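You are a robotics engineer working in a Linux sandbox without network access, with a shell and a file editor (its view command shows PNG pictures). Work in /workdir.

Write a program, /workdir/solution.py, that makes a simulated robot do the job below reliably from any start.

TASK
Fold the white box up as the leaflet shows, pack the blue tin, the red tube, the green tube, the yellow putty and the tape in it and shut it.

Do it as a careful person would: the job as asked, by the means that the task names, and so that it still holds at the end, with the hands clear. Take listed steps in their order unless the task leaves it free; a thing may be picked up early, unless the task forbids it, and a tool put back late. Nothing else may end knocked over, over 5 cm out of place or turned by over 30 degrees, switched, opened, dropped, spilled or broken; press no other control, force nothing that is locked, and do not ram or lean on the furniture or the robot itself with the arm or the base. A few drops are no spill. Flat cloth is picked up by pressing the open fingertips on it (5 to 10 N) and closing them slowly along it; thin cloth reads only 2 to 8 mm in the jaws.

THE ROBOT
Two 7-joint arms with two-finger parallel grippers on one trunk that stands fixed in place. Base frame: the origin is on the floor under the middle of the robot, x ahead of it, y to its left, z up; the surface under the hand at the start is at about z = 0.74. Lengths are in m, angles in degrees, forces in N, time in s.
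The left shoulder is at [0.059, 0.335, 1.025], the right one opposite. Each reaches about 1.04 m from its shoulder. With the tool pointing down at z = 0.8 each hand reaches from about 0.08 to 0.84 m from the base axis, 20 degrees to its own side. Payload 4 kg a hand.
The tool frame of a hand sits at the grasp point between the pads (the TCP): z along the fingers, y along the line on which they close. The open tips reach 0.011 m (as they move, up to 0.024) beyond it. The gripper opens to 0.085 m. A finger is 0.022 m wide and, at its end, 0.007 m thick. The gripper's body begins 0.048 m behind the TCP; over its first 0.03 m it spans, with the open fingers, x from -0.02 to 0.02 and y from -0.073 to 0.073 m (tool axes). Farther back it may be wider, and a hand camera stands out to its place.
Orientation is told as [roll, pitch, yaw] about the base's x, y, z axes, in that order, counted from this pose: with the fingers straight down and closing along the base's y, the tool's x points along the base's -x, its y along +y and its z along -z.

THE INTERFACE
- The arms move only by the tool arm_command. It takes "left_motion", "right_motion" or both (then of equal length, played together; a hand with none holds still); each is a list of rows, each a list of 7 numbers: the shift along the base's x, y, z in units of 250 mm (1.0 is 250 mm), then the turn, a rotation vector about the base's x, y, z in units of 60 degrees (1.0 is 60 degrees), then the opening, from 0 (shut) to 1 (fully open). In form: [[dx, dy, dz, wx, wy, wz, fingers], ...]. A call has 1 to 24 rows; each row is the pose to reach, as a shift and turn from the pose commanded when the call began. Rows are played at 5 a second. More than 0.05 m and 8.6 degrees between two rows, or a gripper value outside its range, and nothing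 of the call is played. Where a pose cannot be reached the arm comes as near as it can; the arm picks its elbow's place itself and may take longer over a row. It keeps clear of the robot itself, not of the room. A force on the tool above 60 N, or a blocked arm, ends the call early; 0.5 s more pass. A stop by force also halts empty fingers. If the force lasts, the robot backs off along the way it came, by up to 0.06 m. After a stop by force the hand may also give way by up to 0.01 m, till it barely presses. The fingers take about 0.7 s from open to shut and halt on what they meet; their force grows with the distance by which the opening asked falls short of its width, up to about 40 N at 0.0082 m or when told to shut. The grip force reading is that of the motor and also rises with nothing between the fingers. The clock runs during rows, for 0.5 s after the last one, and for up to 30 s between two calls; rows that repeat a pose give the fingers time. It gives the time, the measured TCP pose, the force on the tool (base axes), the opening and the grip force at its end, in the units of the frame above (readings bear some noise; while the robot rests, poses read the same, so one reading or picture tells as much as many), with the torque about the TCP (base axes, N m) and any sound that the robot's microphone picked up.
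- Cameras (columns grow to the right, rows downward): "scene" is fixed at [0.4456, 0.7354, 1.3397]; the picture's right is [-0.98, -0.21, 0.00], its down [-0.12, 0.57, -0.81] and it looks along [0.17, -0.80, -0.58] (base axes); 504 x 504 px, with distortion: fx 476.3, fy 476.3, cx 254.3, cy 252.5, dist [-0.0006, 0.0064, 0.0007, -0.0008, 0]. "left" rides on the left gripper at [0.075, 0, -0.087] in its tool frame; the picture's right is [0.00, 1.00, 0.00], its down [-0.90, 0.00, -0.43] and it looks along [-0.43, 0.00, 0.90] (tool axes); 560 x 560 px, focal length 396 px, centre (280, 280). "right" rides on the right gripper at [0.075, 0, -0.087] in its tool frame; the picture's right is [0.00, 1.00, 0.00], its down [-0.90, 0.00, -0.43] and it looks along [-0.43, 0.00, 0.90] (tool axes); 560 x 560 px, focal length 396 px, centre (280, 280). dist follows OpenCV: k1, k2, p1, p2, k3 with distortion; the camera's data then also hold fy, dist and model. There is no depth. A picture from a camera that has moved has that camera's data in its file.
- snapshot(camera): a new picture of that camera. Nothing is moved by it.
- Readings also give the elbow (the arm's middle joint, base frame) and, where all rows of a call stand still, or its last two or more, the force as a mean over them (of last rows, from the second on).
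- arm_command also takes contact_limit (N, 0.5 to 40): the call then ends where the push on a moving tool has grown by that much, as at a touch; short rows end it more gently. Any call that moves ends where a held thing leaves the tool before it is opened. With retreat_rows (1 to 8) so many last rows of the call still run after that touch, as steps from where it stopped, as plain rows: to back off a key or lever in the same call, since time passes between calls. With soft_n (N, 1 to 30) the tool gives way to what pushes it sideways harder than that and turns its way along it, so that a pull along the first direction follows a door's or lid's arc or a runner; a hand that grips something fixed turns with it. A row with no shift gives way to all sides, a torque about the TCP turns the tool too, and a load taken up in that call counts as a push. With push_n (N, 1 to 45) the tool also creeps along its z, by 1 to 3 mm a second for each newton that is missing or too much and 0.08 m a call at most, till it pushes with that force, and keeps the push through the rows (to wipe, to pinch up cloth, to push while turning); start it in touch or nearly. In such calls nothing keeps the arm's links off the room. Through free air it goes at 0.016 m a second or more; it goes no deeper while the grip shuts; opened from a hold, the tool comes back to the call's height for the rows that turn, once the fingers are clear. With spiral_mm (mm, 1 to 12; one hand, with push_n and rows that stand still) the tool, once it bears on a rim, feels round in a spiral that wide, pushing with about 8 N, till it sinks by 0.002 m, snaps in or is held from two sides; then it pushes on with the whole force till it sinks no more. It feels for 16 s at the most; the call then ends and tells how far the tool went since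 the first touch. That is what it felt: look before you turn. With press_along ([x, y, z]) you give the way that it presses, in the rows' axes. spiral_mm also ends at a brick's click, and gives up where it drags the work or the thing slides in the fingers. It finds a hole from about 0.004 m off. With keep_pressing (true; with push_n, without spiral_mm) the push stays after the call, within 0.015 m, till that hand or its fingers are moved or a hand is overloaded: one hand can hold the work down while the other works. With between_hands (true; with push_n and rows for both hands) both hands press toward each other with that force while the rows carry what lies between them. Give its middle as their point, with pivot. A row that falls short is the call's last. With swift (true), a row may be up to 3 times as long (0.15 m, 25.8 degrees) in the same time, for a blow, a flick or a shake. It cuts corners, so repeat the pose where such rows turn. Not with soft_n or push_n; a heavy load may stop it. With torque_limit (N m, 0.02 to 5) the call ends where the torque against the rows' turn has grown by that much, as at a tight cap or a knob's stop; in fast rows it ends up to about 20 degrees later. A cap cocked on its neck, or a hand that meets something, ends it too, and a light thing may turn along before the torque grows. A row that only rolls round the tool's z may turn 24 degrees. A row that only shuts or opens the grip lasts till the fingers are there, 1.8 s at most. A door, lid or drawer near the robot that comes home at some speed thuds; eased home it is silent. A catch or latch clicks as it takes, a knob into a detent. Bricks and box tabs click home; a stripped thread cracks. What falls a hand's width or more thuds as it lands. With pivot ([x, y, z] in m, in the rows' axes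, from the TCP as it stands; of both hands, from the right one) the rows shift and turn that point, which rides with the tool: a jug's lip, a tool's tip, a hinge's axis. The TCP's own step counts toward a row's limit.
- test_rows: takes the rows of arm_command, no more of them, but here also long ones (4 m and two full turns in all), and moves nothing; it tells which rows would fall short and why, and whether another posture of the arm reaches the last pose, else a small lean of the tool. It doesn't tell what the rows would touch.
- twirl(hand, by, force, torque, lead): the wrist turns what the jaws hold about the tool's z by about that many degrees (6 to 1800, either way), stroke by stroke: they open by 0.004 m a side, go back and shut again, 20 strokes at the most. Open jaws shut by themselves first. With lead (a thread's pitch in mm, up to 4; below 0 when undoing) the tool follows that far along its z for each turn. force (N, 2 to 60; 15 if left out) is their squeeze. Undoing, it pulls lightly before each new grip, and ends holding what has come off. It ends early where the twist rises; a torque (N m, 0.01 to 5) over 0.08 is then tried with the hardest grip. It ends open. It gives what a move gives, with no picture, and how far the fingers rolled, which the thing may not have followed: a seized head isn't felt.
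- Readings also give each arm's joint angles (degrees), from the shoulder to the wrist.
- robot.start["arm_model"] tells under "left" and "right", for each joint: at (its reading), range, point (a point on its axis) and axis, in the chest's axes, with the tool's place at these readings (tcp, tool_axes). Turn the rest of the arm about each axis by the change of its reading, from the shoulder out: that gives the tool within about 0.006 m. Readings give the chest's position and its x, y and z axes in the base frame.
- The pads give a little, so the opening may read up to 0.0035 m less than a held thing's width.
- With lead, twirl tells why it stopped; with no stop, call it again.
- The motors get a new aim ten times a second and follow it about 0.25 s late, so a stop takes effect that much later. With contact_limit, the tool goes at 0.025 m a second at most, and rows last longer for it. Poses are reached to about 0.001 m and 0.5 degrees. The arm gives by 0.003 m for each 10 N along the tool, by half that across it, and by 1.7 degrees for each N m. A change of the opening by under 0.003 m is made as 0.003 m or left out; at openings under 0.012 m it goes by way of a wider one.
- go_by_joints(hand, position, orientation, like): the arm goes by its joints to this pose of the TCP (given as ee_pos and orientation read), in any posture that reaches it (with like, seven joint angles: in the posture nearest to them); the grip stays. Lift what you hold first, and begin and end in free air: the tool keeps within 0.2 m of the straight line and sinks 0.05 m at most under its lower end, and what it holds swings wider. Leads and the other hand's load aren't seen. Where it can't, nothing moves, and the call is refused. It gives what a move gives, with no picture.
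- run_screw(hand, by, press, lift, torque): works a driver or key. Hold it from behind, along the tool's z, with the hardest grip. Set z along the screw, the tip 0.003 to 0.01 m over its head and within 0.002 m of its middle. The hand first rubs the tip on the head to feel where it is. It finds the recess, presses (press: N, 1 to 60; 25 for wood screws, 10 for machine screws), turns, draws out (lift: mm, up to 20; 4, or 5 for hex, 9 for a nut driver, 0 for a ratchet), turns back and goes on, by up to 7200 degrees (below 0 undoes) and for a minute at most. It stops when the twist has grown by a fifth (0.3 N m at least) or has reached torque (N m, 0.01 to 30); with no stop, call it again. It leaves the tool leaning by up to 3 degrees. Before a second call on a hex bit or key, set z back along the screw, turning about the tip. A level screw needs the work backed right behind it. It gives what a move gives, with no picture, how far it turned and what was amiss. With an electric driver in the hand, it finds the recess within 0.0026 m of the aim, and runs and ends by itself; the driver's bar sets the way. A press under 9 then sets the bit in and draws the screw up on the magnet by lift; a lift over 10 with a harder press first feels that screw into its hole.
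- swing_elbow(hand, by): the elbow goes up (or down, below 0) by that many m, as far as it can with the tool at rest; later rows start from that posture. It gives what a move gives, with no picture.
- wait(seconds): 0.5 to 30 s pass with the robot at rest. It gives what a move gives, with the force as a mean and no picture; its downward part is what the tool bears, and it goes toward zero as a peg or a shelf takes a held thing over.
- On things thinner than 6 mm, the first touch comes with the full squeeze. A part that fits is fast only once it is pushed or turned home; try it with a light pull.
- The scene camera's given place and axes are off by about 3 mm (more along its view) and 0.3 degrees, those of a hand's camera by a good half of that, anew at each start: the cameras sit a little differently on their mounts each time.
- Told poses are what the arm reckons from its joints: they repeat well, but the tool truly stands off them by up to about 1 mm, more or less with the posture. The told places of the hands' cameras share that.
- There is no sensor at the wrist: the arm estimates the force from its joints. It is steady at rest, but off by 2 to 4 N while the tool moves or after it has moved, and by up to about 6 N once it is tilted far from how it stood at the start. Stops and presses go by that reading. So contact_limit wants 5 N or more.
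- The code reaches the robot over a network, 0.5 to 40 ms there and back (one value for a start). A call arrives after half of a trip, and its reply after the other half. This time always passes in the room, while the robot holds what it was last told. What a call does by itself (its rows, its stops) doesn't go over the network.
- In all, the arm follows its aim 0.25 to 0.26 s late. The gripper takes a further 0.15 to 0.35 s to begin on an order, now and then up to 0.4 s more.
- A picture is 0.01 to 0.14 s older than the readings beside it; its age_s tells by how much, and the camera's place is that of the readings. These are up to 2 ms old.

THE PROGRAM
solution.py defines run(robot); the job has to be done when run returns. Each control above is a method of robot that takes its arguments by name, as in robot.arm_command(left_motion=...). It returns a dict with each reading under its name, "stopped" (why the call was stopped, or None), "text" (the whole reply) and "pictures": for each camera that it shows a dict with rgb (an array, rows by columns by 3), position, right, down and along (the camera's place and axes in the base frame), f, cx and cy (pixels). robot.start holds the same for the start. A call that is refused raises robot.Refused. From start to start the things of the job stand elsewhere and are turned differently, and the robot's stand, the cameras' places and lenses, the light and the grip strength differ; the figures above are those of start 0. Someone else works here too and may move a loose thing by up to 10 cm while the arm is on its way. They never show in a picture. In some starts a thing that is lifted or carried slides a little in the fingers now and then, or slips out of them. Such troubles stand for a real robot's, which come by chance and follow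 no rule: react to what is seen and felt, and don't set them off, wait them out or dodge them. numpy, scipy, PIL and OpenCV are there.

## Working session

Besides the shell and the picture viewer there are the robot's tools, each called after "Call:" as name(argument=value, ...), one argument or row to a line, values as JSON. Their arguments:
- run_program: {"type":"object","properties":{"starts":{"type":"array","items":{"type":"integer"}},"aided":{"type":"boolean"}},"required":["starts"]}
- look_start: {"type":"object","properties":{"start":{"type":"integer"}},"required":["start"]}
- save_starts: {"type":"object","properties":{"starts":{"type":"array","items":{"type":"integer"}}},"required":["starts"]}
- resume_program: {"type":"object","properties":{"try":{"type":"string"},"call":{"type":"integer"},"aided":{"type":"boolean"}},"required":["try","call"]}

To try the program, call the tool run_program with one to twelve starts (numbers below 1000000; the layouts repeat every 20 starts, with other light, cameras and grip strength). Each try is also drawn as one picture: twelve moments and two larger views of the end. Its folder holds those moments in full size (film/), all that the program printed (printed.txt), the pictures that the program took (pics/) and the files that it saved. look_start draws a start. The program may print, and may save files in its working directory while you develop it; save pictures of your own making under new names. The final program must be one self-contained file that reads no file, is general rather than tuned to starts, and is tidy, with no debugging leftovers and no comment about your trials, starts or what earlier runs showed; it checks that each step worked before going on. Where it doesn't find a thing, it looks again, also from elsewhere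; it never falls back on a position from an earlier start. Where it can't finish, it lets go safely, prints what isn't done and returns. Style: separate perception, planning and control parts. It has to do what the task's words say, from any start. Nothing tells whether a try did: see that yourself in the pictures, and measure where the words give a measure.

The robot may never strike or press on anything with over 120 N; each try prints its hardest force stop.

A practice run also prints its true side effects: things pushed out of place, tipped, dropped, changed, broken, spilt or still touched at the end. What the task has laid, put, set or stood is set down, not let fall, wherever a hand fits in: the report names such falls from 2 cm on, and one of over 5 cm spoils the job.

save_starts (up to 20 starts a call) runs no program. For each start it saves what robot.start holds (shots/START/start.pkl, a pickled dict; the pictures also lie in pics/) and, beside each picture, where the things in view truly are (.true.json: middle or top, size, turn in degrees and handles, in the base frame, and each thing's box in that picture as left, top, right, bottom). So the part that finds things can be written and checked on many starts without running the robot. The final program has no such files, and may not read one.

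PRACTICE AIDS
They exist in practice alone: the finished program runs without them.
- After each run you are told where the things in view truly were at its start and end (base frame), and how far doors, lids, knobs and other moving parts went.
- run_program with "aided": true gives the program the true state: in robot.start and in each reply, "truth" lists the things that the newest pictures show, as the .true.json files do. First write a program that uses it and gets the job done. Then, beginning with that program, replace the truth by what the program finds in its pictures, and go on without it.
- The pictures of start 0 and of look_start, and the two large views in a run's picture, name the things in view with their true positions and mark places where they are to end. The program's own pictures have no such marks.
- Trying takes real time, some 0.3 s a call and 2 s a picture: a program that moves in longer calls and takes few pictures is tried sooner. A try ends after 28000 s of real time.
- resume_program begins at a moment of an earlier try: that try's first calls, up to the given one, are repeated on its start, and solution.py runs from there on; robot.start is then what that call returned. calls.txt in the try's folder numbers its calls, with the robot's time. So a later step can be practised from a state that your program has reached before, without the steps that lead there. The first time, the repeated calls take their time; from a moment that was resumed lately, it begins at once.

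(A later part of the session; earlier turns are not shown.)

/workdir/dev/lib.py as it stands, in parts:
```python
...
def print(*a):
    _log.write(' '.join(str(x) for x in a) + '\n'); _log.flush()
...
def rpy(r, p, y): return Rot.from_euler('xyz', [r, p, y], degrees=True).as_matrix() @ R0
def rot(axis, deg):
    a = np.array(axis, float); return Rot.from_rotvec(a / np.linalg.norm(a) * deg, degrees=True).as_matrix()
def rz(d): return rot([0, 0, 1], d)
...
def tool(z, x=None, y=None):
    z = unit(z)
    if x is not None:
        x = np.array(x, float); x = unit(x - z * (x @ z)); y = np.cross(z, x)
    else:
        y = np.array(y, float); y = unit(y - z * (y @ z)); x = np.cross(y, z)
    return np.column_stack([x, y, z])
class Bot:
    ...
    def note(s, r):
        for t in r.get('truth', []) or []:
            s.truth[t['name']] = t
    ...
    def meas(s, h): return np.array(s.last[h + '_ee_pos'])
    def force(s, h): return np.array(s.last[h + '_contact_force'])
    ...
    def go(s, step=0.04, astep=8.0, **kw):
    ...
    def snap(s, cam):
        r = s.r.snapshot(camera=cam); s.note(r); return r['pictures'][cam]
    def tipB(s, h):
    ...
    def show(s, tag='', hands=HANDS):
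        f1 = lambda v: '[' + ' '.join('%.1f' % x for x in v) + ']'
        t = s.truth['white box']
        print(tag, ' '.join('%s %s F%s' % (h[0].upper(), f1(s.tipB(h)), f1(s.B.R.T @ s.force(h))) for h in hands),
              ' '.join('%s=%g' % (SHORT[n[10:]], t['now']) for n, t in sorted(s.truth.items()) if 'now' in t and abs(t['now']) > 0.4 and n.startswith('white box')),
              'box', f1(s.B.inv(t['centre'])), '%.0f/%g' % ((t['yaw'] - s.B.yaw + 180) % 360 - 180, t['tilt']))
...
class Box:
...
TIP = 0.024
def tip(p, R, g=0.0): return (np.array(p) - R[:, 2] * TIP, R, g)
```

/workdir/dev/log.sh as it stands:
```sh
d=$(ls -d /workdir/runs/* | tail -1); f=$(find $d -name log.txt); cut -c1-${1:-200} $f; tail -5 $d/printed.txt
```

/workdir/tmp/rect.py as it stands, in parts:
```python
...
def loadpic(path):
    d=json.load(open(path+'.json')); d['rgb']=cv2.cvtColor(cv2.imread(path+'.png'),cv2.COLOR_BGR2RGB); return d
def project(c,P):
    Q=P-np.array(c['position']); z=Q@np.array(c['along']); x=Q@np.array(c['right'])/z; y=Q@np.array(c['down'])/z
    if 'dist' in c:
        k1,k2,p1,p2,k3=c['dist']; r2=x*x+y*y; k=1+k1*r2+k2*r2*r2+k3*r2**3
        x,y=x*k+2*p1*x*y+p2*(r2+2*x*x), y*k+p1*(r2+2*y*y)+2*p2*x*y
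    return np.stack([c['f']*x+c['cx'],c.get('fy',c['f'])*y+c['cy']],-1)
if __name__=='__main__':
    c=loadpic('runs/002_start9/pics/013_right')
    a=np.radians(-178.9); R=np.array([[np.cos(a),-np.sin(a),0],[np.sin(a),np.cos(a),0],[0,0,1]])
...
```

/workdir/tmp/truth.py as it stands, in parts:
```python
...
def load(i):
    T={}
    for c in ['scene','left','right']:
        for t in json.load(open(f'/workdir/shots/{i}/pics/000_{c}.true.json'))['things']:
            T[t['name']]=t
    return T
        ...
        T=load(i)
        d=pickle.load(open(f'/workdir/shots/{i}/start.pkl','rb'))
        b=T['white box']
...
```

View /workdir/tmp/m.png

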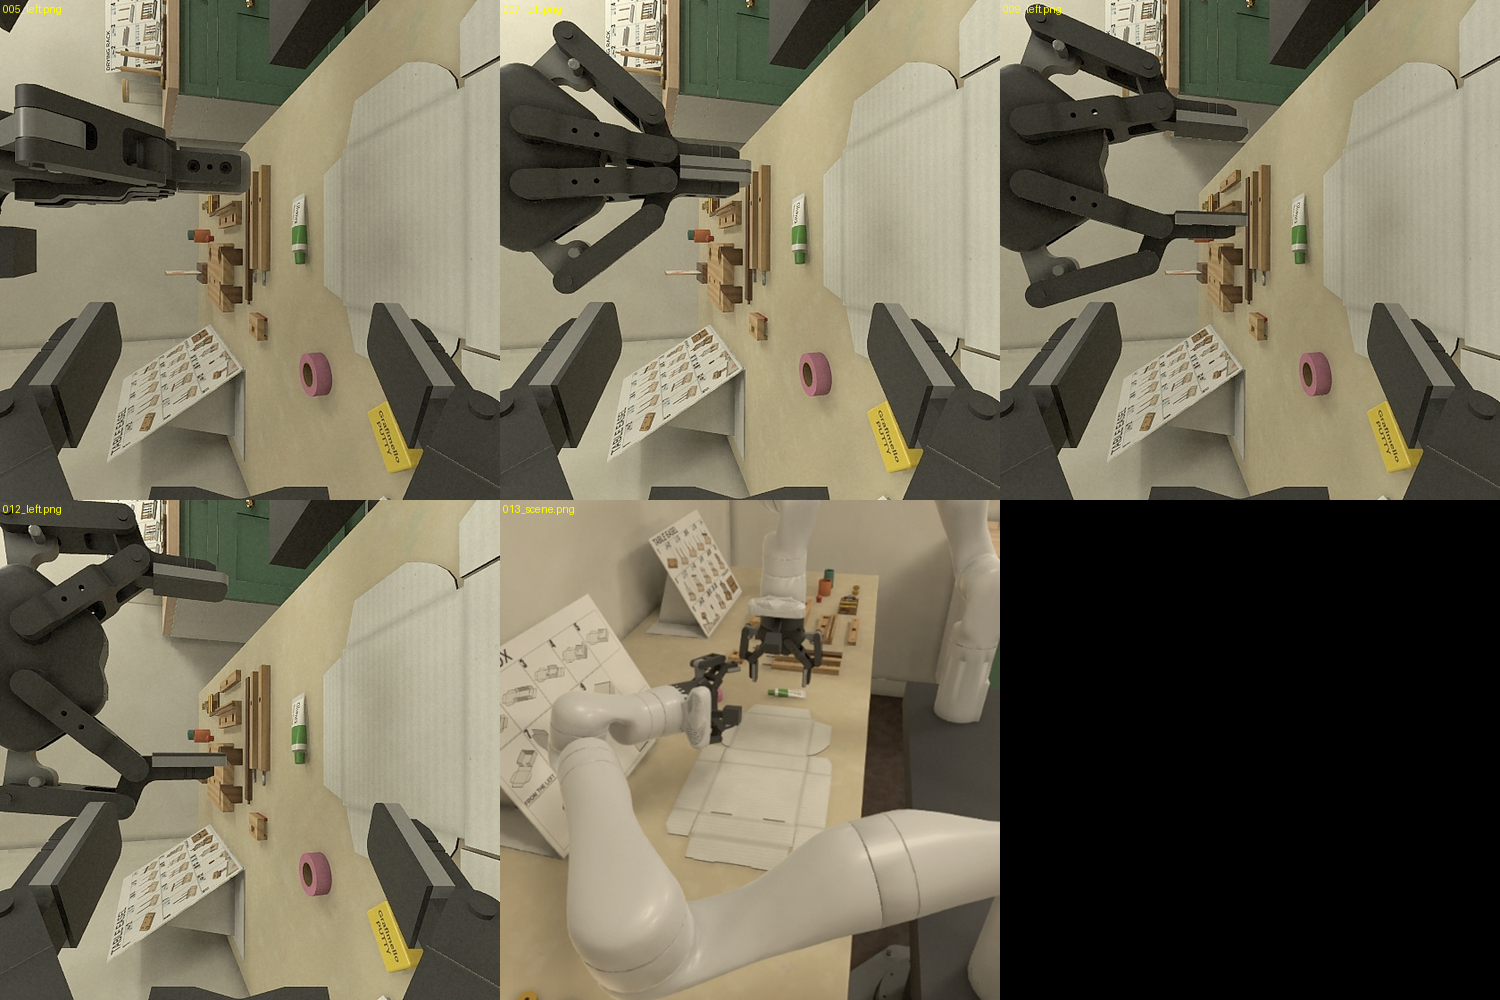

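```bash
cd /workdir; python3 - <<'E'
from PIL import Image
W=Image.new('RGB',(1500,900))
W.paste(Image.open('runs/007_start9/pics/005_left.png').crop((0,20,300,380)).resize((750,900),Image.LANCZOS).point(lambda v:int(255*(v/255)**0.55)),(0,0))
W.paste(Image.open('runs/007_start9/pics/007_right.png' if 0 else 'runs/007_start9/pics/007_left.png').crop((0,10,300,370)).resize((750,900),Image.LANCZOS).point(lambda v:int(255*(v/255)**0.55)),(750,0))
W.save('tmp/m.png')
E
cat > dev/e1.py <<'E'
def run(robot):
    b = Bot(robot); B = b.B = Box(b.truth['white box'])
    P = np.array([0.45, 0.28, 0.74])
    b.go(left=[tip(P + [0, 0, 0.1], rpy(0, 0, 0))])
    def probe(R, name):
        b.go(left=[tip(P + [0, 0, 0.04], R)]); b.go(left=[tip(P + [0, 0, 0.018], R)])
        b.go(left=[tip(P + [0, 0, -0.005], R)], contact_limit=5, step=0.002)
        b.go(left=[(b.p['left'] - [0, 0, 0.0015], None)])
        Rm = rpy(*b.last['left_orientation'])
        print(name, 'down in tool', Rm.T @ [0, 0, -1], 'tcp h %.1f' % ((b.meas('left')[2] - 0.74) * 1000), 'tip h %.1f' % ((b.meas('left')[2] + Rm[2, 2] * TIP - 0.74) * 1000), b.force('left'))
        b.go(left=[(b.p['left'] + [0, 0, 0.02], None)])
    for a in (0, 8, 15, 25, 35, 45, 55):
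        probe(rpy(-a, 0, 0), 'y%d' % a)
    b.go(left=[tip(P + [0, 0, 0.05], rpy(0, 0, 0))])
    for a in (0, 8, 15, 25, 35, 45, 55, 65):
        probe(rot([1, 0, 0], -a) @ rpy(0, 0, 90), 'x%d' % a)
E
cat dev/lib.py dev/e1.py > solution.py
```

```text
(no output)
```

View /workdir/tmp/m.png

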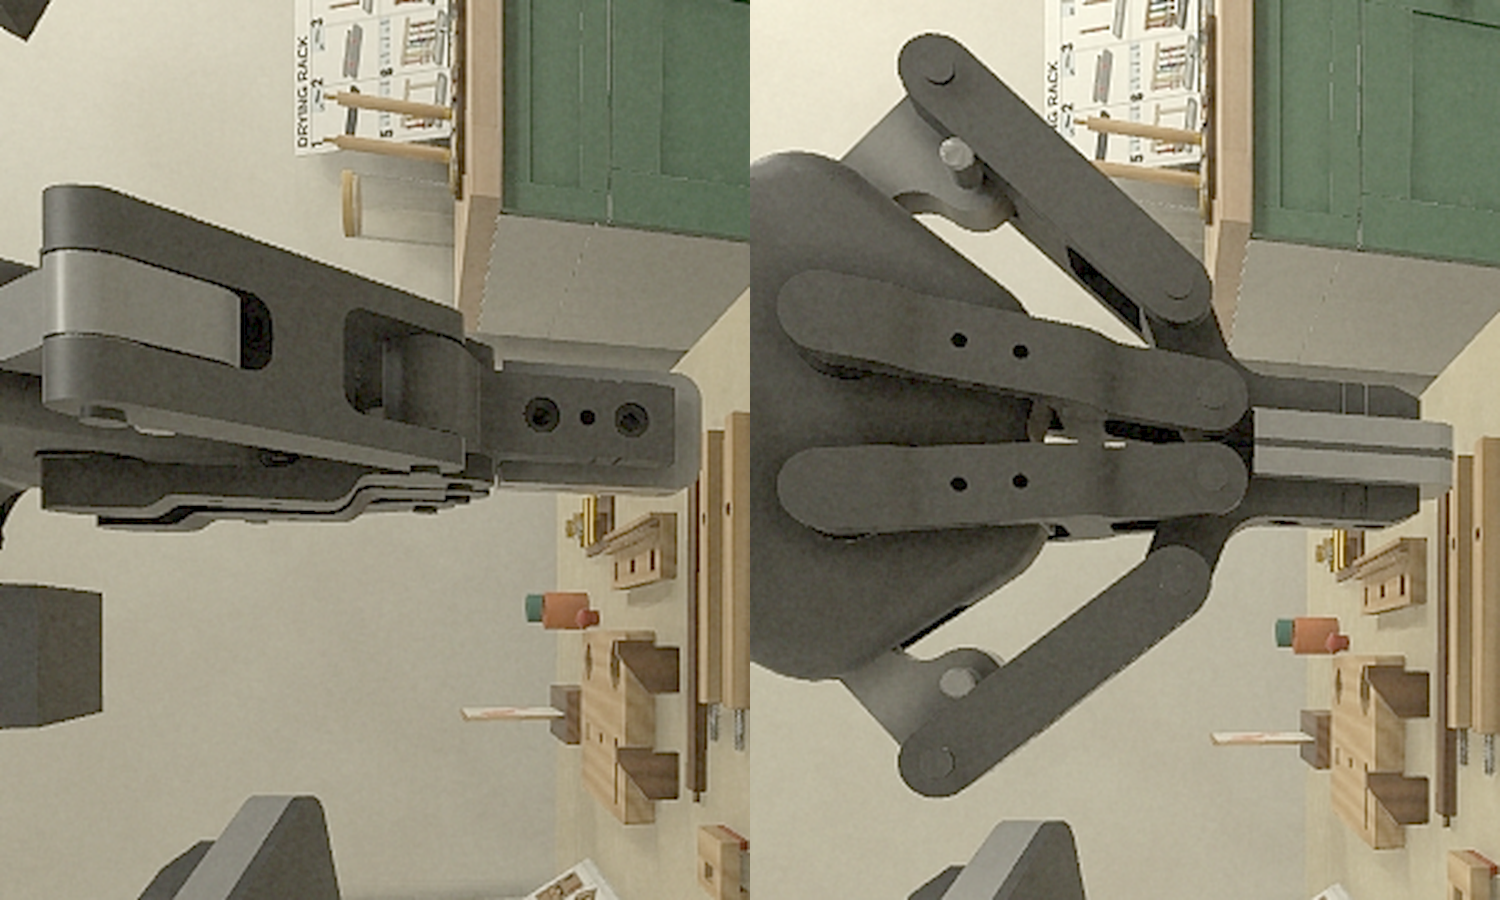

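Call:
run_program(
  starts=[9],
  aided=true,
)

```text
start 9: the program ran to its end; ended at 90 s after 77 calls; force stops 0; side effects: none; picture: runs/008_start9/film.png
truly, at the start (base frame, m): white box middle [0.435, 0.039, 0.741], turned -179.0 degrees; blue tin middle [0.528, 0.34, 0.749], turned 142.0 degrees; white box inside top [0.435, 0.037, 0.742], turned -179.0 degrees; red tube middle [0.368, 0.287, 0.748], turned 13.0 degrees; green tube middle [0.438, -0.324, 0.748], turned 13.0 degrees; yellow putty middle [0.602, -0.139, 0.748], turned 39.0 degrees; tape middle [0.603, -0.275, 0.749], turned 103.0 degrees; white box left lid wing middle [0.535, -0.158, 0.741], turned to 0.0 degrees (shut 90.0, open 0.0); white box lid middle [0.439, -0.157, 0.741], turned to 0.0 degrees (shut 90.0, open 0.0); white box lid flap middle [0.441, -0.248, 0.741], turned to 0.0 degrees (shut 90.0, open 0.0); white box left back ear middle [0.542, -0.059, 0.741], turned to 0.0 degrees (shut 90.0, open 0.0); white box inner wall middle [0.432, 0.192, 0.741], turned to -0.0 degrees (shut 90.0, open 0.0); white box back wall middle [0.437, -0.061, 0.741], turned to -0.0 degrees (shut 90.0, open 0.0); white box left front ear middle [0.539, 0.142, 0.741], turned to -0.0 degrees (shut 90.0, open 0.0); white box wall top middle [0.433, 0.166, 0.741], turned to -0.0 degrees (shut 90.0, open 0.0); white box front wall middle [0.433, 0.139, 0.741], turned to -0.0 degrees (shut 90.0, open 0.0)
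truly, at the end (base frame, m): white box middle [0.435, 0.039, 0.741], turned -179.0 degrees; blue tin middle [0.528, 0.34, 0.749], turned 142.0 degrees; white box inside top [0.435, 0.037, 0.742], turned -179.0 degrees; red tube middle [0.368, 0.287, 0.748], turned 13.0 degrees; green tube middle [0.438, -0.324, 0.748], turned 13.0 degrees; yellow putty middle [0.602, -0.139, 0.748], turned 39.0 degrees; tape middle [0.603, -0.275, 0.749], turned 103.0 degrees; white box inner wall middle [0.432, 0.192, 0.741], turned to -0.0 degrees (shut 90.0, open 0.0); white box wall top middle [0.433, 0.166, 0.741], turned to -0.0 degrees (shut 90.0, open 0.0); white box front wall middle [0.433, 0.139, 0.741], turned to -0.0 degrees (shut 90.0, open 0.0); frame thumb nut middle [0.448, 0.48, 0.746], turned -90.0 degrees; white box left front ear middle [0.539, 0.142, 0.741], turned to -0.0 degrees (shut 90.0, open 0.0); frame thumb nut middle [0.502, 0.48, 0.746], turned -90.0 degrees; white box right front ear middle [0.328, 0.138, 0.741], turned to -0.0 degrees (shut 90.0, open 0.0); frame thumb nut middle [0.556, 0.48, 0.746], turned -90.0 degrees; frame thumb nut middle [0.61, 0.48, 0.746], turned -90.0 degrees
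truly, parts that move: white box left lid wing turns from 90 (shut) to 0 (open) degrees: 0 at the start, 0 to 0 on the way, 0 at the end; white box lid turns from 90 (shut) to 0 (open) degrees: 0 at the start, 0 to 0 on the way, 0 at the end; white box lid flap turns from 90 (shut) to 0 (open) degrees: 0 at the start, 0 to 0 on the way, 0 at the end; white box left back ear turns from 90 (shut) to 0 (open) degrees: 0 at the start, 0 to 0 on the way, 0 at the end; white box inner wall turns from 90 (shut) to 0 (open) degrees: -0 at the start, -0 to -0 on the way, -0 at the end; white box back wall turns from 90 (shut) to 0 (open) degrees: -0 at the start, -0 to -0 on the way, -0 at the end; white box left front ear turns from 90 (shut) to 0 (open) degrees: -0 at the start, -0 to -0 on the way, -0 at the end; white box wall top turns from 90 (shut) to 0 (open) degrees: -0 at the start, -0 to -0 on the way, -0 at the end
```

```bash
cd /workdir; dev/log.sh | grep -v touch
```

```text
y0 down in tool [0.     0.0035 1.    ] tcp h 24.2 tip h 0.2 [-1.   0.   2.5]
y8 down in tool [-0.0017  0.1374  0.9905] tcp h 24.5 tip h 0.7 [-1.1 -0.4  4.2]
y15 down in tool [0.0035 0.2588 0.9659] tcp h 24.3 tip h 1.1 [-1.8 -0.6  6.7]
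y25 down in tool [0.0035 0.4194 0.9078] tcp h 23.6 tip h 1.8 [-0.5 -1.   5.4]
y35 down in tool [0.     0.575  0.8181] tcp h 22.3 tip h 2.7 [-1.6 -1.4  5.7]
y45 down in tool [0.0017 0.7083 0.7059] tcp h 20.3 tip h 3.4 [-1.1 -1.5  3. ]
y55 down in tool [0.     0.8192 0.5736] tcp h 18.9 tip h 5.1 [-1.8 -0.9  3.6]
x0 down in tool [ 0.     -0.0017  1.    ] tcp h 24.1 tip h 0.1 [ 0.1 -0.3  3.5]
x8 down in tool [-0.1374  0.0035  0.9905] tcp h 25.5 tip h 1.7 [-1.4  0.   3.9]
x15 down in tool [-0.2588  0.      0.9659] tcp h 26.3 tip h 3.1 [1.  0.4 2.8]
x25 down in tool [-0.4242  0.      0.9056] tcp h 26.4 tip h 4.7 [ 0.2 -0.5  5. ]
x35 down in tool [-0.5721 -0.0014  0.8202] tcp h 26.2 tip h 6.5 [-0.7 -0.3  4.1]
x45 down in tool [-0.7071  0.0012  0.7071] tcp h 24.8 tip h 7.8 [-0.8 -0.7  4. ]
x55 down in tool [-0.8181  0.002   0.575 ] tcp h 22.8 tip h 9.0 [-1.1  0.9  5.2]
x65 down in tool [-0.9078  0.0007  0.4195] tcp h 20.2 tip h 10.1 [-0.6 -0.5  3.8]
```

```bash
cd /workdir; cat > dev/e1.py <<'E'
def low(R, g=0.0):
    """lowest, then foremost (toward -x of the box) corner, relative to the tip centre"""
    pts = np.array([[sx * 11, sy * 4.5, 0] for sx in (-1, 1) for sy in (-1, 1)], float) @ R.T
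    return pts
def run(robot):
    b = Bot(robot); B = b.B = Box(b.truth['white box'])
    RL = rpy(-30, 0, 0)
    b.go(left=[tip(B.P(-40, -50, -3), RL)], step=0.002); b.show()
    Ry = tool(B.V(0, 0, -1), y=B.V(-1, 0, 0))
    Rx = tool(B.V(0, 0, -1), x=B.V(1, 0, 0))
    ex, ey = B.V(1, 0, 0), B.V(0, 1, 0)
    V = [('corner17', rot(ex, -17) @ Ry), ('corner35', rot(ex, -35) @ Ry), ('scoop5', rot(ey, 5) @ Ry), ('corner25scoop8', rot(ex, -25) @ rot(ey, 8) @ Ry),
         ('narrow', Rx), ('narrow corner25', rot(ex, -25) @ Rx), ('diag', rot(ex, -25) @ rz(-45) @ Rx)]
    for name, R in V:
        pts = low(B.R.T @ R); zl = pts[:, 2].min()
        near = pts[pts[:, 2] < zl + 1.5]; xf = near[:, 0].min()
        print('==', name, 'zl %.1f xf %.1f' % (zl, xf))
        T = lambda x, z: tip(B.P(x - xf, 40, z - zl), R)
        b.go(right=[(b.p['right'] + [0, 0, 0.01], None), T(140, 25), T(136, 5)])
        b.go(right=[T(136, -0.8), T(133, -0.8), T(131, -0.8), T(129, -0.8), T(127, -0.8), T(127, -0.8)], step=0.002); b.show('push', ['right'])
        arc = lambda a: T(81.2 + 45.8 * np.cos(np.radians(a)), -0.8 + 45.8 * np.sin(np.radians(a)))
        b.go(right=[arc(a) for a in (2, 4, 6)]); b.show(6, ['right'])
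        b.go(right=[arc(a) for a in (9, 12, 15, 18)]); b.show(18, ['right'])
        if b.truth['white box right side']['now'] > 1:
            b.go(right=[T(150, 14), T(150, 40)]); b.show('free', ['right'])
            b.go(right=[T(120, 40), T(120, 1), T(120, 20)], step=0.01); b.show('flat', ['right'])
E
cat dev/lib.py dev/e1.py > solution.py
```

```text
(no output)
```

Call:
resume_program(
  try="005_start9",
  call=6,
  aided=true,
)

```text
start 9: the program ran to its end; ended at 57 s after 29 calls; force stops 0; side effects: kit box is still touched; picture: runs/009_start9/film.png
truly, at the start (base frame, m): white box middle [0.435, 0.039, 0.741], turned -179.0 degrees; blue tin middle [0.528, 0.34, 0.749], turned 142.0 degrees; white box inside top [0.435, 0.037, 0.742], turned -179.0 degrees; red tube middle [0.368, 0.287, 0.748], turned 13.0 degrees; green tube middle [0.438, -0.324, 0.748], turned 13.0 degrees; yellow putty middle [0.602, -0.139, 0.748], turned 39.0 degrees; tape middle [0.603, -0.275, 0.749], turned 103.0 degrees; white box left lid wing middle [0.535, -0.158, 0.741], turned to 0.0 degrees (shut 90.0, open 0.0); white box lid middle [0.439, -0.157, 0.741], turned to 0.0 degrees (shut 90.0, open 0.0); white box lid flap middle [0.441, -0.248, 0.741], turned to 0.0 degrees (shut 90.0, open 0.0); white box left back ear middle [0.542, -0.059, 0.741], turned to 0.0 degrees (shut 90.0, open 0.0); white box inner wall middle [0.432, 0.192, 0.741], turned to -0.0 degrees (shut 90.0, open 0.0); white box back wall middle [0.437, -0.061, 0.741], turned to -0.0 degrees (shut 90.0, open 0.0); white box left front ear middle [0.539, 0.142, 0.741], turned to -0.0 degrees (shut 90.0, open 0.0); white box wall top middle [0.433, 0.166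, 0.741], turned to -0.0 degrees (shut 90.0, open 0.0); white box front wall middle [0.433, 0.139, 0.741], turned to -0.0 degrees (shut 90.0, open 0.0)
truly, at the end (base frame, m): white box middle [0.437, 0.037, 0.741], turned -178.0 degrees; blue tin middle [0.528, 0.34, 0.749], turned 142.0 degrees; white box inside top [0.438, 0.035, 0.742], turned -178.0 degrees; red tube middle [0.368, 0.287, 0.748], turned 13.0 degrees; green tube middle [0.438, -0.324, 0.748], turned 13.0 degrees; yellow putty middle [0.602, -0.139, 0.748], turned 39.0 degrees; white box front wall middle [0.434, 0.137, 0.741], turned to 0.0 degrees (shut 90.0, open 0.0); white box right side middle [0.332, 0.034, 0.741], turned to -0.0 degrees (shut 90.0, open 0.0); white box right back ear middle [0.335, -0.066, 0.741], turned to 0.0 degrees (shut 90.0, open 0.0); white box left front ear middle [0.54, 0.142, 0.741], turned to 0.0 degrees (shut 90.0, open 0.0); white box wall top middle [0.434, 0.164, 0.741], turned to -0.0 degrees (shut 90.0, open 0.0); white box left side middle [0.543, 0.04, 0.741], turned to 0.0 degrees (shut 90.0, open 0.0); white box inner wall middle [0.433, 0.191, 0.741], turned to -0.0 degrees (shut 90.0, open 0.0); white box back wall middle [0.441, -0.063, 0.741], turned to 0.0 degrees (shut 90.0, open 0.0); white box right front ear middle [0.329, 0.136, 0.741], turned to 0.0 degrees (shut 90.0, open 0.0); white box right lid wing middle [0.348, -0.165, 0.741], turned to -0.0 degrees (shut 90.0, open 0.0)
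truly, parts that move: white box left lid wing turns from 90 (shut) to 0 (open) degrees: 0 at the start, 0 to 0 on the way, 0 at the end; white box lid turns from 90 (shut) to 0 (open) degrees: 0 at the start, 0 to 0 on the way, 0 at the end; white box lid flap turns from 90 (shut) to 0 (open) degrees: 0 at the start, 0 to 0 on the way, 0 at the end; white box left back ear turns from 90 (shut) to 0 (open) degrees: 0 at the start, 0 to 0 on the way, 0 at the end; white box inner wall turns from 90 (shut) to 0 (open) degrees: -0 at the start, -0 to -0 on the way, -0 at the end; white box back wall turns from 90 (shut) to 0 (open) degrees: -0 at the start, -0 to -0 on the way, 0 at the end; white box left front ear turns from 90 (shut) to 0 (open) degrees: -0 at the start, -0 to -0 on the way, 0 at the end; white box wall top turns from 90 (shut) to 0 (open) degrees: -0 at the start, -0 to -0 on the way, -0 at the end
```

```bash
cd /workdir; dev/log.sh | grep -v touch
```

```text
 L [-40.4 -50.5 3.3] F[4.2 -4.6 18.9] R [145.4 39.6 -0.5] F[-0.9 1.0 -0.1]  box [0.0 1.0 1.0] 0/0
== corner17 zl -3.2 xf -4.5
push R [134.1 41.3 2.5] F[5.0 1.0 0.7]  box [-1.0 1.0 1.0] 0/0
6 R [133.4 41.9 5.8] F[3.4 1.4 -2.0] RS=3.6 box [-1.0 1.0 1.0] 0/0
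18 R [129.3 40.4 16.2] F[0.6 1.2 -1.6]  box [-2.0 1.0 1.0] 1/0
== corner35 zl -6.3 xf -4.5
push R [133.4 40.3 5.8] F[5.4 0.2 0.1]  box [-2.0 2.0 1.0] 1/0
6 R [133.0 40.8 8.9] F[4.1 1.0 -3.2] RS=4.2 box [-2.0 2.0 1.0] 1/0
18 R [128.8 40.7 19.9] F[0.8 -0.8 -2.2]  box [-2.0 2.0 1.0] 1/0
== scoop5 zl -0.4 xf -4.5
push R [131.8 40.8 0.7] F[2.3 0.4 2.3]  box [-2.0 2.0 1.0] 1/0
6 R [131.0 40.8 4.9] F[-0.5 0.0 -2.0]  box [-2.0 2.0 1.0] 1/0
18 R [128.9 40.0 13.8] F[0.1 0.1 -2.1]  box [-2.0 2.0 1.0] 1/0
== corner25scoop8 zl -5.2 xf -4.5
push R [132.0 41.0 4.8] F[4.1 0.8 -1.1]  box [-2.0 2.0 1.0] 1/0
6 R [130.1 40.2 9.8] F[1.2 1.2 0.1] RS=1 box [-2.0 2.0 1.0] 1/0
18 R [129.2 40.3 18.6] F[1.0 0.6 -3.0] RS=1 box [-2.0 2.0 1.0] 1/0
== narrow zl 0.0 xf -11.0
push R [137.9 40.8 -0.3] F[1.5 0.2 -1.4] RS=0.9 box [-2.0 2.0 1.0] 1/0
6 R [136.6 40.4 4.6] F[0.1 0.7 -1.5] RS=1 box [-2.0 2.0 1.0] 1/0
18 R [135.0 40.4 13.9] F[-0.8 0.5 -3.3] RS=1 box [-2.0 2.0 1.0] 1/0
== narrow corner25 zl -1.9 xf -11.0
push R [138.4 40.3 1.4] F[2.4 0.9 -0.5] RS=1 box [-2.0 2.0 1.0] 1/0
6 R [137.7 40.3 5.4] F[2.8 1.1 -1.6] RS=3.2 box [-2.0 2.0 1.0] 1/0
18 R [134.8 40.0 15.6] F[0.0 0.0 -0.7] RS=0.5 box [-2.0 2.0 1.0] 1/0
== diag zl -4.6 xf -4.6
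push R [133.9 40.2 4.8] F[5.3 2.0 2.1]  box [-2.0 2.0 1.0] 1/0
6 R [130.9 40.8 9.1] F[1.7 0.2 -1.7]  box [-2.0 2.0 1.0] 1/0
18 R [128.5 40.2 18.0] F[0.6 1.1 -2.9]  box [-2.0 2.0 1.0] 1/0
```

```bash
cd /workdir; cat > dev/e1.py <<'E'
def low(R, g=0.0):
    return np.array([[sx * 11, sy * 4.5, 0] for sx in (-1, 1) for sy in (-1, 1)], float) @ R.T
def run(robot):
    b = Bot(robot); B = b.B = Box(b.truth['white box'])
    RL = rpy(-30, 0, 0)
    b.go(left=[tip(B.P(-40, -50, 20), RL), tip(B.P(-20, 0, 20), RL), tip(B.P(-20, 0, 5), RL)], right=[tip(B.P(150, 40, 20), None or b.R['right'])])
    b.go(left=[tip(B.P(-20, 0, -6), RL)], step=0.002); b.show()
    Ry = tool(B.V(0, 0, -1), y=B.V(-1, 0, 0))
    Rx = tool(B.V(0, 0, -1), x=B.V(1, 0, 0))
    ex, ey = B.V(1, 0, 0), B.V(0, 1, 0)
    R = rot(ex, -30) @ Ry
    pts = low(B.R.T @ R); zl = pts[:, 2].min()
    near = pts[pts[:, 2] < zl + 1.5]; xf = near[:, 0].min()
    T = lambda x, z: tip(B.P(x - xf, 10, z - zl), R)
    b.go(right=[T(140, 25), T(136, 5)])
    b.go(right=[T(136, -0.8), T(133, -0.8), T(131, -0.8), T(129, -0.8), T(127, -0.8), T(125, -0.8), T(125, -0.8)], step=0.002); b.show('push')
    arc = lambda a: T(81.2 + 43.8 * np.cos(np.radians(a)), -0.8 + 43.8 * np.sin(np.radians(a)))
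    for a in (2, 4, 6, 9, 12, 15, 18, 22, 26, 30, 35, 40, 45):
        b.go(right=[arc(a)]); b.show(a)
    b.snap('scene'); b.snap('right')
E
cat dev/lib.py dev/e1.py > solution.py
```

```text
(no output)
```

Call:
resume_program(
  try="005_start9",
  call=6,
  aided=true,
)

```text
start 9: the program ran to its end; ended at 25 s after 19 calls; force stops 0; side effects: kit box is still touched; picture: runs/010_start9/film.png
truly, at the start (base frame, m): white box middle [0.435, 0.039, 0.741], turned -179.0 degrees; blue tin middle [0.528, 0.34, 0.749], turned 142.0 degrees; white box inside top [0.435, 0.037, 0.742], turned -179.0 degrees; red tube middle [0.368, 0.287, 0.748], turned 13.0 degrees; green tube middle [0.438, -0.324, 0.748], turned 13.0 degrees; yellow putty middle [0.602, -0.139, 0.748], turned 39.0 degrees; tape middle [0.603, -0.275, 0.749], turned 103.0 degrees; white box left lid wing middle [0.535, -0.158, 0.741], turned to 0.0 degrees (shut 90.0, open 0.0); white box lid middle [0.439, -0.157, 0.741], turned to 0.0 degrees (shut 90.0, open 0.0); white box lid flap middle [0.441, -0.248, 0.741], turned to 0.0 degrees (shut 90.0, open 0.0); white box left back ear middle [0.542, -0.059, 0.741], turned to 0.0 degrees (shut 90.0, open 0.0); white box inner wall middle [0.432, 0.192, 0.741], turned to -0.0 degrees (shut 90.0, open 0.0); white box back wall middle [0.437, -0.061, 0.741], turned to -0.0 degrees (shut 90.0, open 0.0); white box left front ear middle [0.539, 0.142, 0.741], turned to -0.0 degrees (shut 90.0, open 0.0); white box wall top middle [0.433, 0.166, 0.741], turned to -0.0 degrees (shut 90.0, open 0.0); white box front wall middle [0.433, 0.139, 0.741], turned to -0.0 degrees (shut 90.0, open 0.0)
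truly, at the end (base frame, m): white box middle [0.437, 0.038, 0.741], turned -179.0 degrees; blue tin middle [0.528, 0.34, 0.749], turned 142.0 degrees; white box inside top [0.437, 0.036, 0.742], turned -179.0 degrees; red tube middle [0.368, 0.287, 0.748], turned 13.0 degrees; green tube middle [0.438, -0.324, 0.748], turned 13.0 degrees; yellow putty middle [0.602, -0.139, 0.748], turned 39.0 degrees; white box right side middle [0.331, 0.036, 0.741], turned to 0.0 degrees (shut 90.0, open 0.0); white box left side middle [0.542, 0.04, 0.741], turned to 0.1 degrees (shut 90.0, open 0.0); white box front wall middle [0.435, 0.138, 0.741], turned to 0.0 degrees (shut 90.0, open 0.0); white box right back ear middle [0.334, -0.064, 0.741], turned to 0.0 degrees (shut 90.0, open 0.0); white box back wall middle [0.439, -0.062, 0.741], turned to 0.1 degrees (shut 90.0, open 0.0); white box wall top middle [0.434, 0.165, 0.741], turned to -0.0 degrees (shut 90.0, open 0.0); white box left front ear middle [0.54, 0.142, 0.741], turned to 0.0 degrees (shut 90.0, open 0.0); white box right front ear middle [0.329, 0.138, 0.741], turned to 0.0 degrees (shut 90.0, open 0.0); white box left back ear middle [0.544, -0.059, 0.741], turned to 0.1 degrees (shut 90.0, open 0.0); white box inner wall middle [0.433, 0.192, 0.741], turned to -0.0 degrees (shut 90.0, open 0.0)
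truly, parts that move: white box left lid wing turns from 90 (shut) to 0 (open) degrees: 0 at the start, 0 to 0 on the way, 0 at the end; white box lid turns from 90 (shut) to 0 (open) degrees: 0 at the start, 0 to 0 on the way, 0 at the end; white box lid flap turns from 90 (shut) to 0 (open) degrees: 0 at the start, 0 to 0 on the way, 0 at the end; white box left back ear turns from 90 (shut) to 0 (open) degrees: 0 at the start, 0 to 0.1 on the way, 0.1 at the end; white box inner wall turns from 90 (shut) to 0 (open) degrees: -0 at the start, -0 to -0 on the way, -0 at the end; white box back wall turns from 90 (shut) to 0 (open) degrees: -0 at the start, -0 to 0.1 on the way, 0.1 at the end; white box left front ear turns from 90 (shut) to 0 (open) degrees: -0 at the start, -0 to -0 on the way, 0 at the end; white box wall top turns from 90 (shut) to 0 (open) degrees: -0 at the start, -0 to -0 on the way, -0 at the end
```

```bash
cd /workdir; dev/log.sh | grep -v touch
```

```text
 L [-19.7 0.6 3.1] F[3.1 -3.1 23.8] R [149.7 41.0 19.6] F[-0.6 0.7 -1.7]  box [0.0 1.0 1.0] 0/0
push L [-20.1 0.8 3.1] F[2.4 -2.6 23.4] R [134.4 10.4 5.0] F[8.2 0.5 1.0]  box [-1.0 1.0 1.0] 0/0
2 L [-20.5 0.9 3.1] F[1.9 -0.9 23.1] R [134.1 10.6 5.1] F[8.0 -0.0 -0.8]  box [-1.0 1.0 1.0] 0/0
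4 L [-20.8 1.0 3.1] F[1.6 -0.7 23.1] R [133.6 10.9 6.2] F[7.4 0.2 -1.6] RS=1.4 box [-1.0 1.0 1.0] 0/0
6 L [-20.9 1.0 3.1] F[1.6 -0.7 23.1] R [133.4 11.1 7.9] F[7.5 0.8 -1.1] RS=3.5 box [-1.0 1.0 1.0] 0/0
9 L [-21.1 1.0 3.1] F[1.4 -0.7 23.0] R [133.2 11.1 9.5] F[6.9 2.0 -2.5] RS=5.5 box [-1.0 1.0 1.0] 0/0
12 L [-21.1 1.0 3.1] F[1.2 -0.6 22.9] R [132.8 11.0 11.8] F[6.5 1.3 -3.4] RS=8.6 box [-2.0 1.0 1.0] 0/0
15 L [-21.2 1.0 3.2] F[1.4 -0.7 23.2] R [132.1 11.0 14.4] F[5.8 0.8 -3.8] RS=11.5 box [-2.0 1.0 1.0] 0/0
18 L [-21.3 1.0 3.2] F[1.2 -0.6 23.0] R [131.3 11.0 15.8] F[6.6 0.5 -4.3] RS=12.8 box [-2.0 1.0 1.0] 0/0
22 L [-21.3 1.0 3.2] F[1.3 -0.7 23.3] R [126.2 11.1 20.6] F[-0.8 0.5 0.9]  box [-2.0 1.0 1.0] 0/0
26 L [-21.3 1.0 3.2] F[1.3 -0.7 23.4] R [124.8 10.6 23.8] F[0.1 -1.5 -1.2]  box [-2.0 1.0 1.0] 0/0
30 L [-21.3 1.1 3.2] F[1.2 -0.5 23.1] R [123.7 10.2 27.1] F[-0.4 -0.7 -1.7]  box [-2.0 1.0 1.0] 0/0
35 L [-21.3 1.1 3.2] F[1.2 -0.5 23.1] R [121.1 10.6 29.3] F[0.8 0.1 -1.7]  box [-2.0 1.0 1.0] 0/0
40 L [-21.3 1.1 3.2] F[1.1 -0.4 23.0] R [118.6 10.6 33.4] F[0.9 -0.5 -0.4]  box [-2.0 1.0 1.0] 0/0
45 L [-21.3 1.1 3.2] F[1.2 -0.6 23.0] R [116.9 10.7 35.8] F[0.1 0.7 -1.3]  box [-2.0 1.0 1.0] 0/0
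```

```bash
cd /workdir; cat > tmp/edge.py <<'E'
import sys; sys.path.insert(0,'tmp')
from rect import *
from truth import load
import pickle
def back(c,uv,z):
    d=np.array(c['along'])+np.outer((uv[:,0]-c['cx'])/c['f'],c['right'])+np.outer((uv[:,1]-c['cy'])/c['f'],c['down'])
    return np.array(c['position'])+d*((z-c['position'][2])/d[:,2])[:,None]
for i in range(20):
    d=pickle.load(open(f'shots/{i}/start.pkl','rb'))
    T=load(i); b=T['white box']
    ims=[]
    X,Y=np.meshgrid(np.arange(1.05,0.15,-0.002),np.arange(0.7,-0.6,-0.002),indexing='ij')
    P=np.stack([X,Y,0*X+0.74],-1)
    m=(project(d['pictures']['scene'],P)-.5).astype(np.float32)
    im=cv2.remap(d['pictures']['scene']['rgb'],m[...,0],m[...,1],cv2.INTER_LINEAR)
    for x in np.arange(0.2,1.05,0.1): cv2.line(im,(0,int((1.05-x)/.002)),(8,int((1.05-x)/.002)),(255,0,0))
    cv2.line(im,(350,440),(350,450),(255,0,0))
    cv2.putText(im,str(i),(10,20),0,0.7,(255,255,0),2)
    cv2.imwrite(f'tmp/top{i}.png',im[...,::-1])
W=np.vstack([np.hstack([cv2.resize(cv2.imread(f'tmp/top{r*4+c}.png'),(490,339),interpolation=cv2.INTER_AREA) for c in range(4)]) for r in range(5)])
cv2.imwrite('tmp/m.png',W)
c=loadpic('runs/002_start9/pics/013_right'); print(back(c,np.array([[0,4.5],[560,8.]]),0.74))
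E
python3 tmp/edge.py
```

```text
[[ 0.25021255 -0.29280019  0.74      ]
 [ 0.25134522  0.26207966  0.74      ]]
```

View /workdir/tmp/m.png

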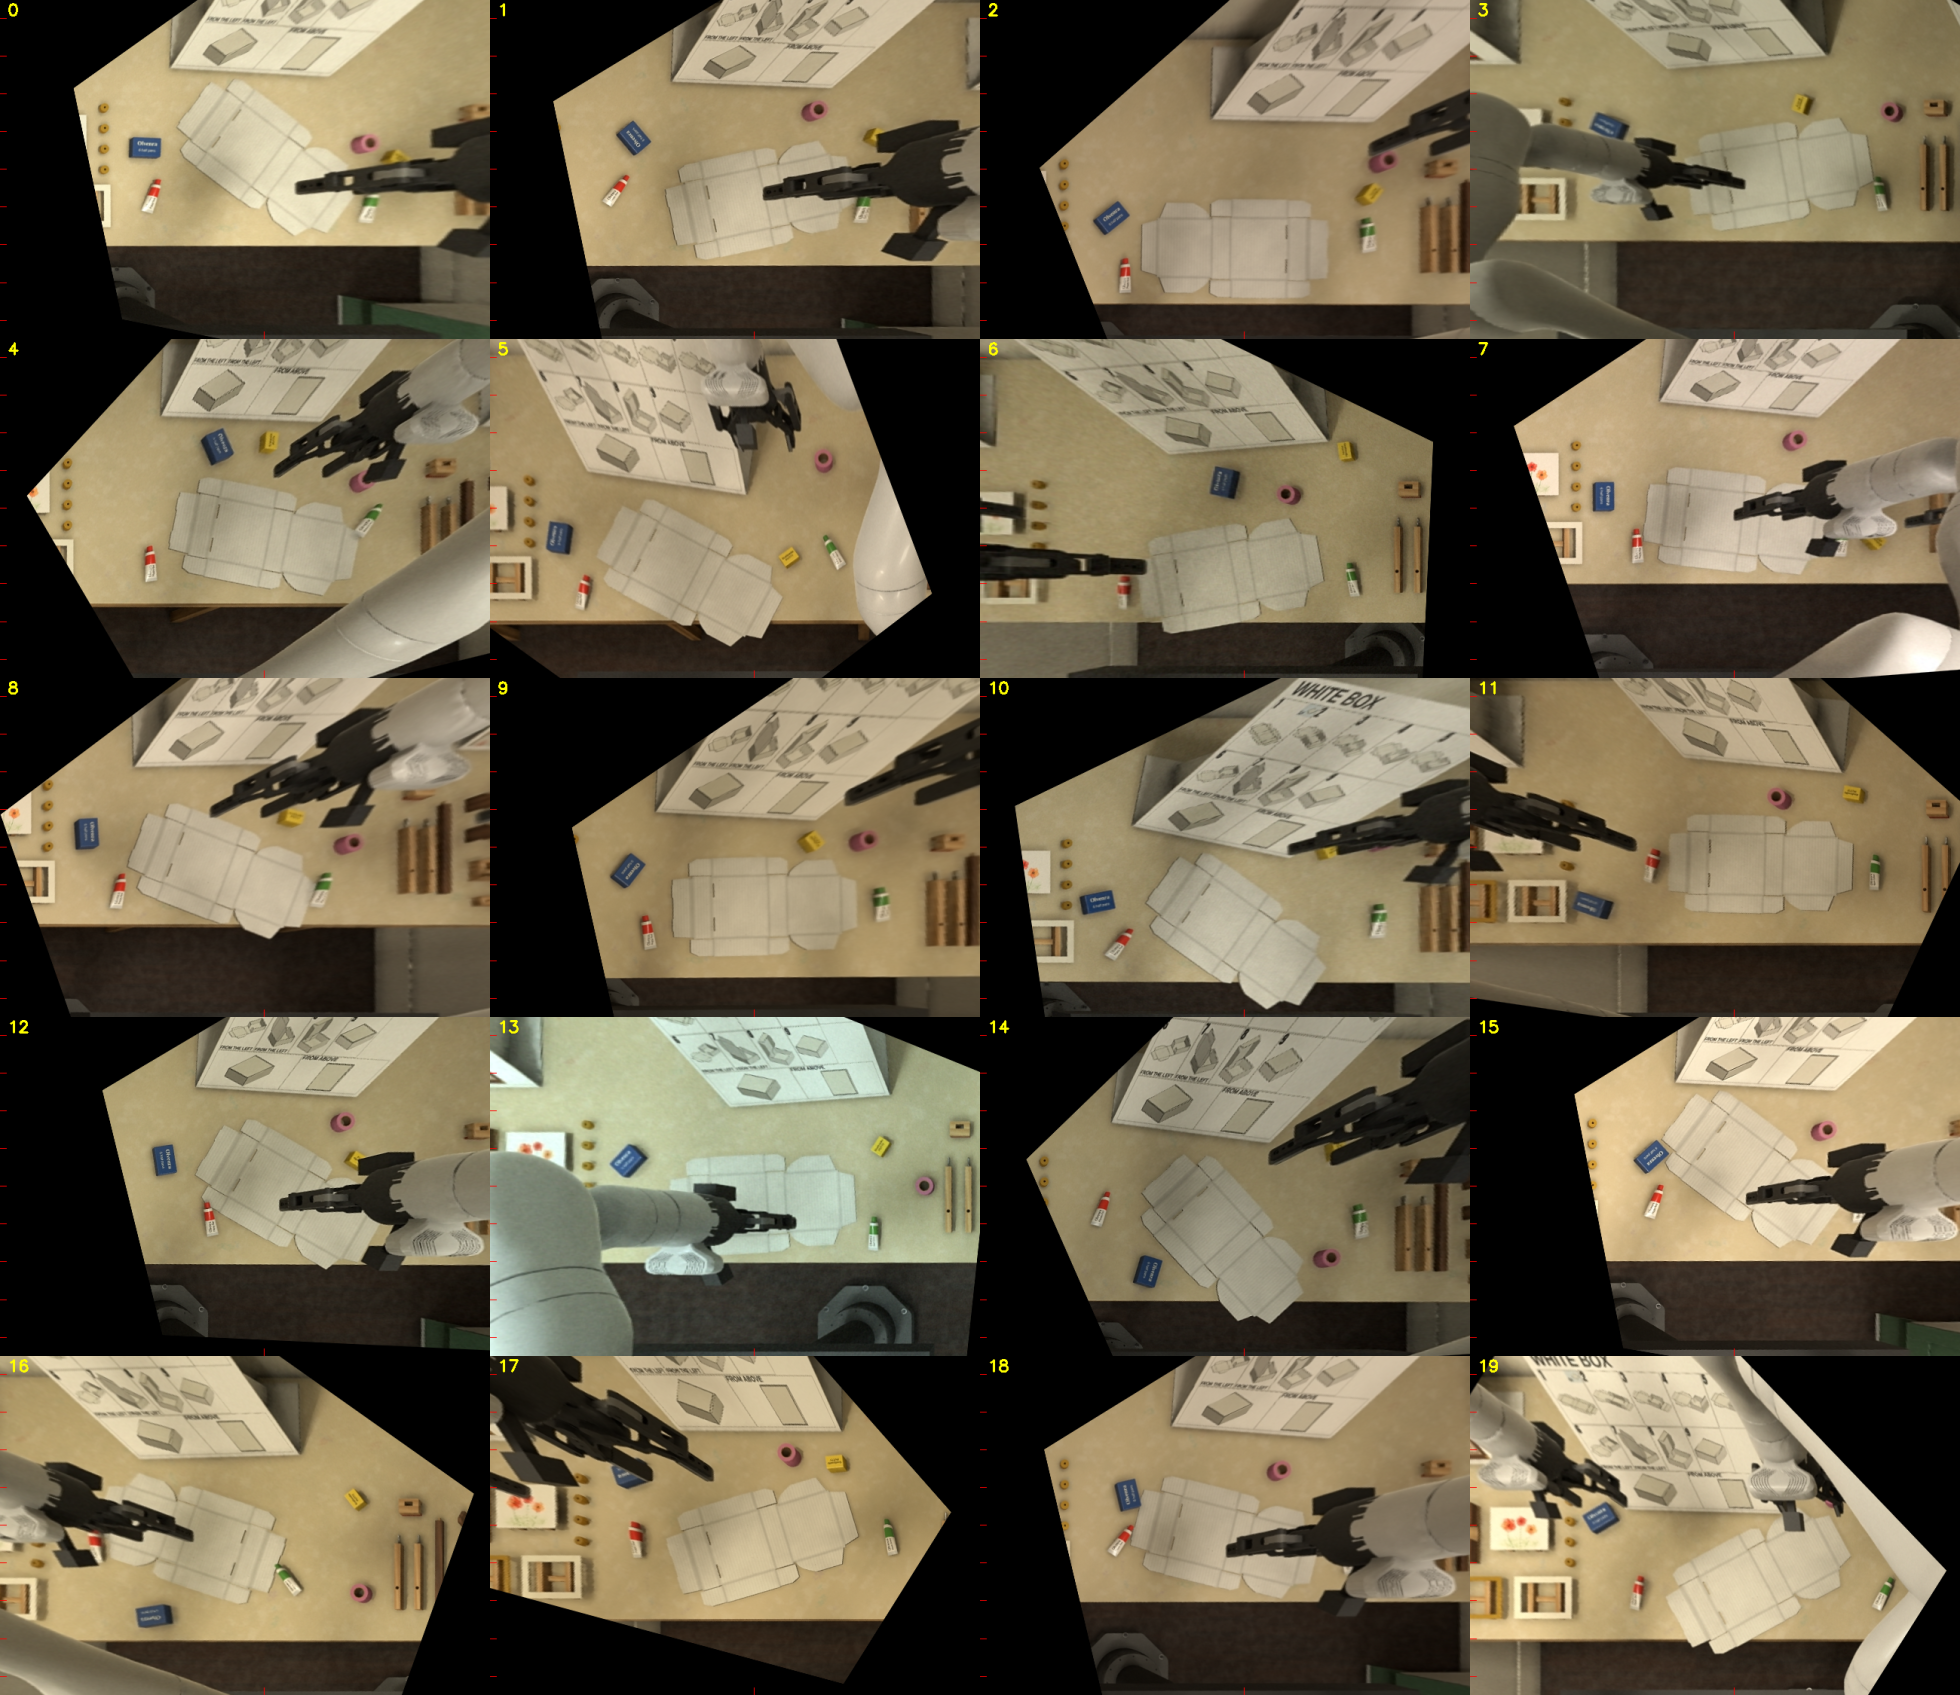

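```bash
cd /workdir; cat > dev/e1.py <<'E'
def run(robot):
    b = Bot(robot); B = b.B = Box(b.truth['white box'])
    RL = rpy(-30, 0, 0)
    b.go(left=[tip(B.P(-40, -50, 20), RL), tip(B.P(-40, 50, 20), RL), tip(B.P(-40, 50, 5), RL)], right=[tip(B.P(150, 40, 30), b.R['right']), tip(B.P(200, 140, 80), b.R['right'])])
    b.go(left=[tip(B.P(-40, 50, 1.5), RL)], step=0.002); b.show()
    b.go(left=[tip(B.P(50, 50, 1.5), RL)], step=0.01); b.show()
    b.go(left=[tip(B.P(50, 50, 20), RL)], step=0.01); b.show()
    B = b.B = Box(b.truth['white box'])
    RL = rpy(-40, 0, 0)
    b.go(left=[tip(B.P(-20, -50, 20), RL), tip(B.P(-20, -50, 6), RL)])
    b.go(left=[tip(B.P(-20, -50, 0), RL)], step=0.002); b.show()
    ex, ey = B.V(1, 0, 0), B.V(0, 1, 0)
    R = rot(ex, -10) @ rot(ey, 35) @ tool(B.V(0, 0, -1), y=B.V(-1, 0, 0))
    T = lambda x, z: tip(B.P(x, 30, z), R)
    b.go(right=[T(160, 30), T(150, -15), T(120, -15)]); b.snap('right'); b.snap('scene'); b.snap('left')
    def arc(a, r=36, off=5): return T(81.2 + r * np.cos(np.radians(a)) + off * np.sin(np.radians(a)), r * np.sin(np.radians(a)) - off * np.cos(np.radians(a)))
    cur = 0
    for a, r in ((10, 36), (20, 36), (30, 36), (45, 36), (60, 36), (75, 36), (90, 36), (105, 38), (120, 40), (135, 40), (150, 40)):
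        b.go(right=[arc(x, r) for x in np.arange(cur, a + .1, 5)]); b.show('to %d' % a, ['right'])
        b.go(right=[arc(x, r) for x in np.arange(a, max(-6, a - 66), -5)]); b.show('  free', ['right']); cur = max(-5, a - 65)
    b.last = robot.wait(seconds=10); b.note(b.last); b.show('wait')
    b.snap('scene'); b.snap('right')
E
cat dev/lib.py dev/e1.py > solution.py
```

```text
(no output)
```

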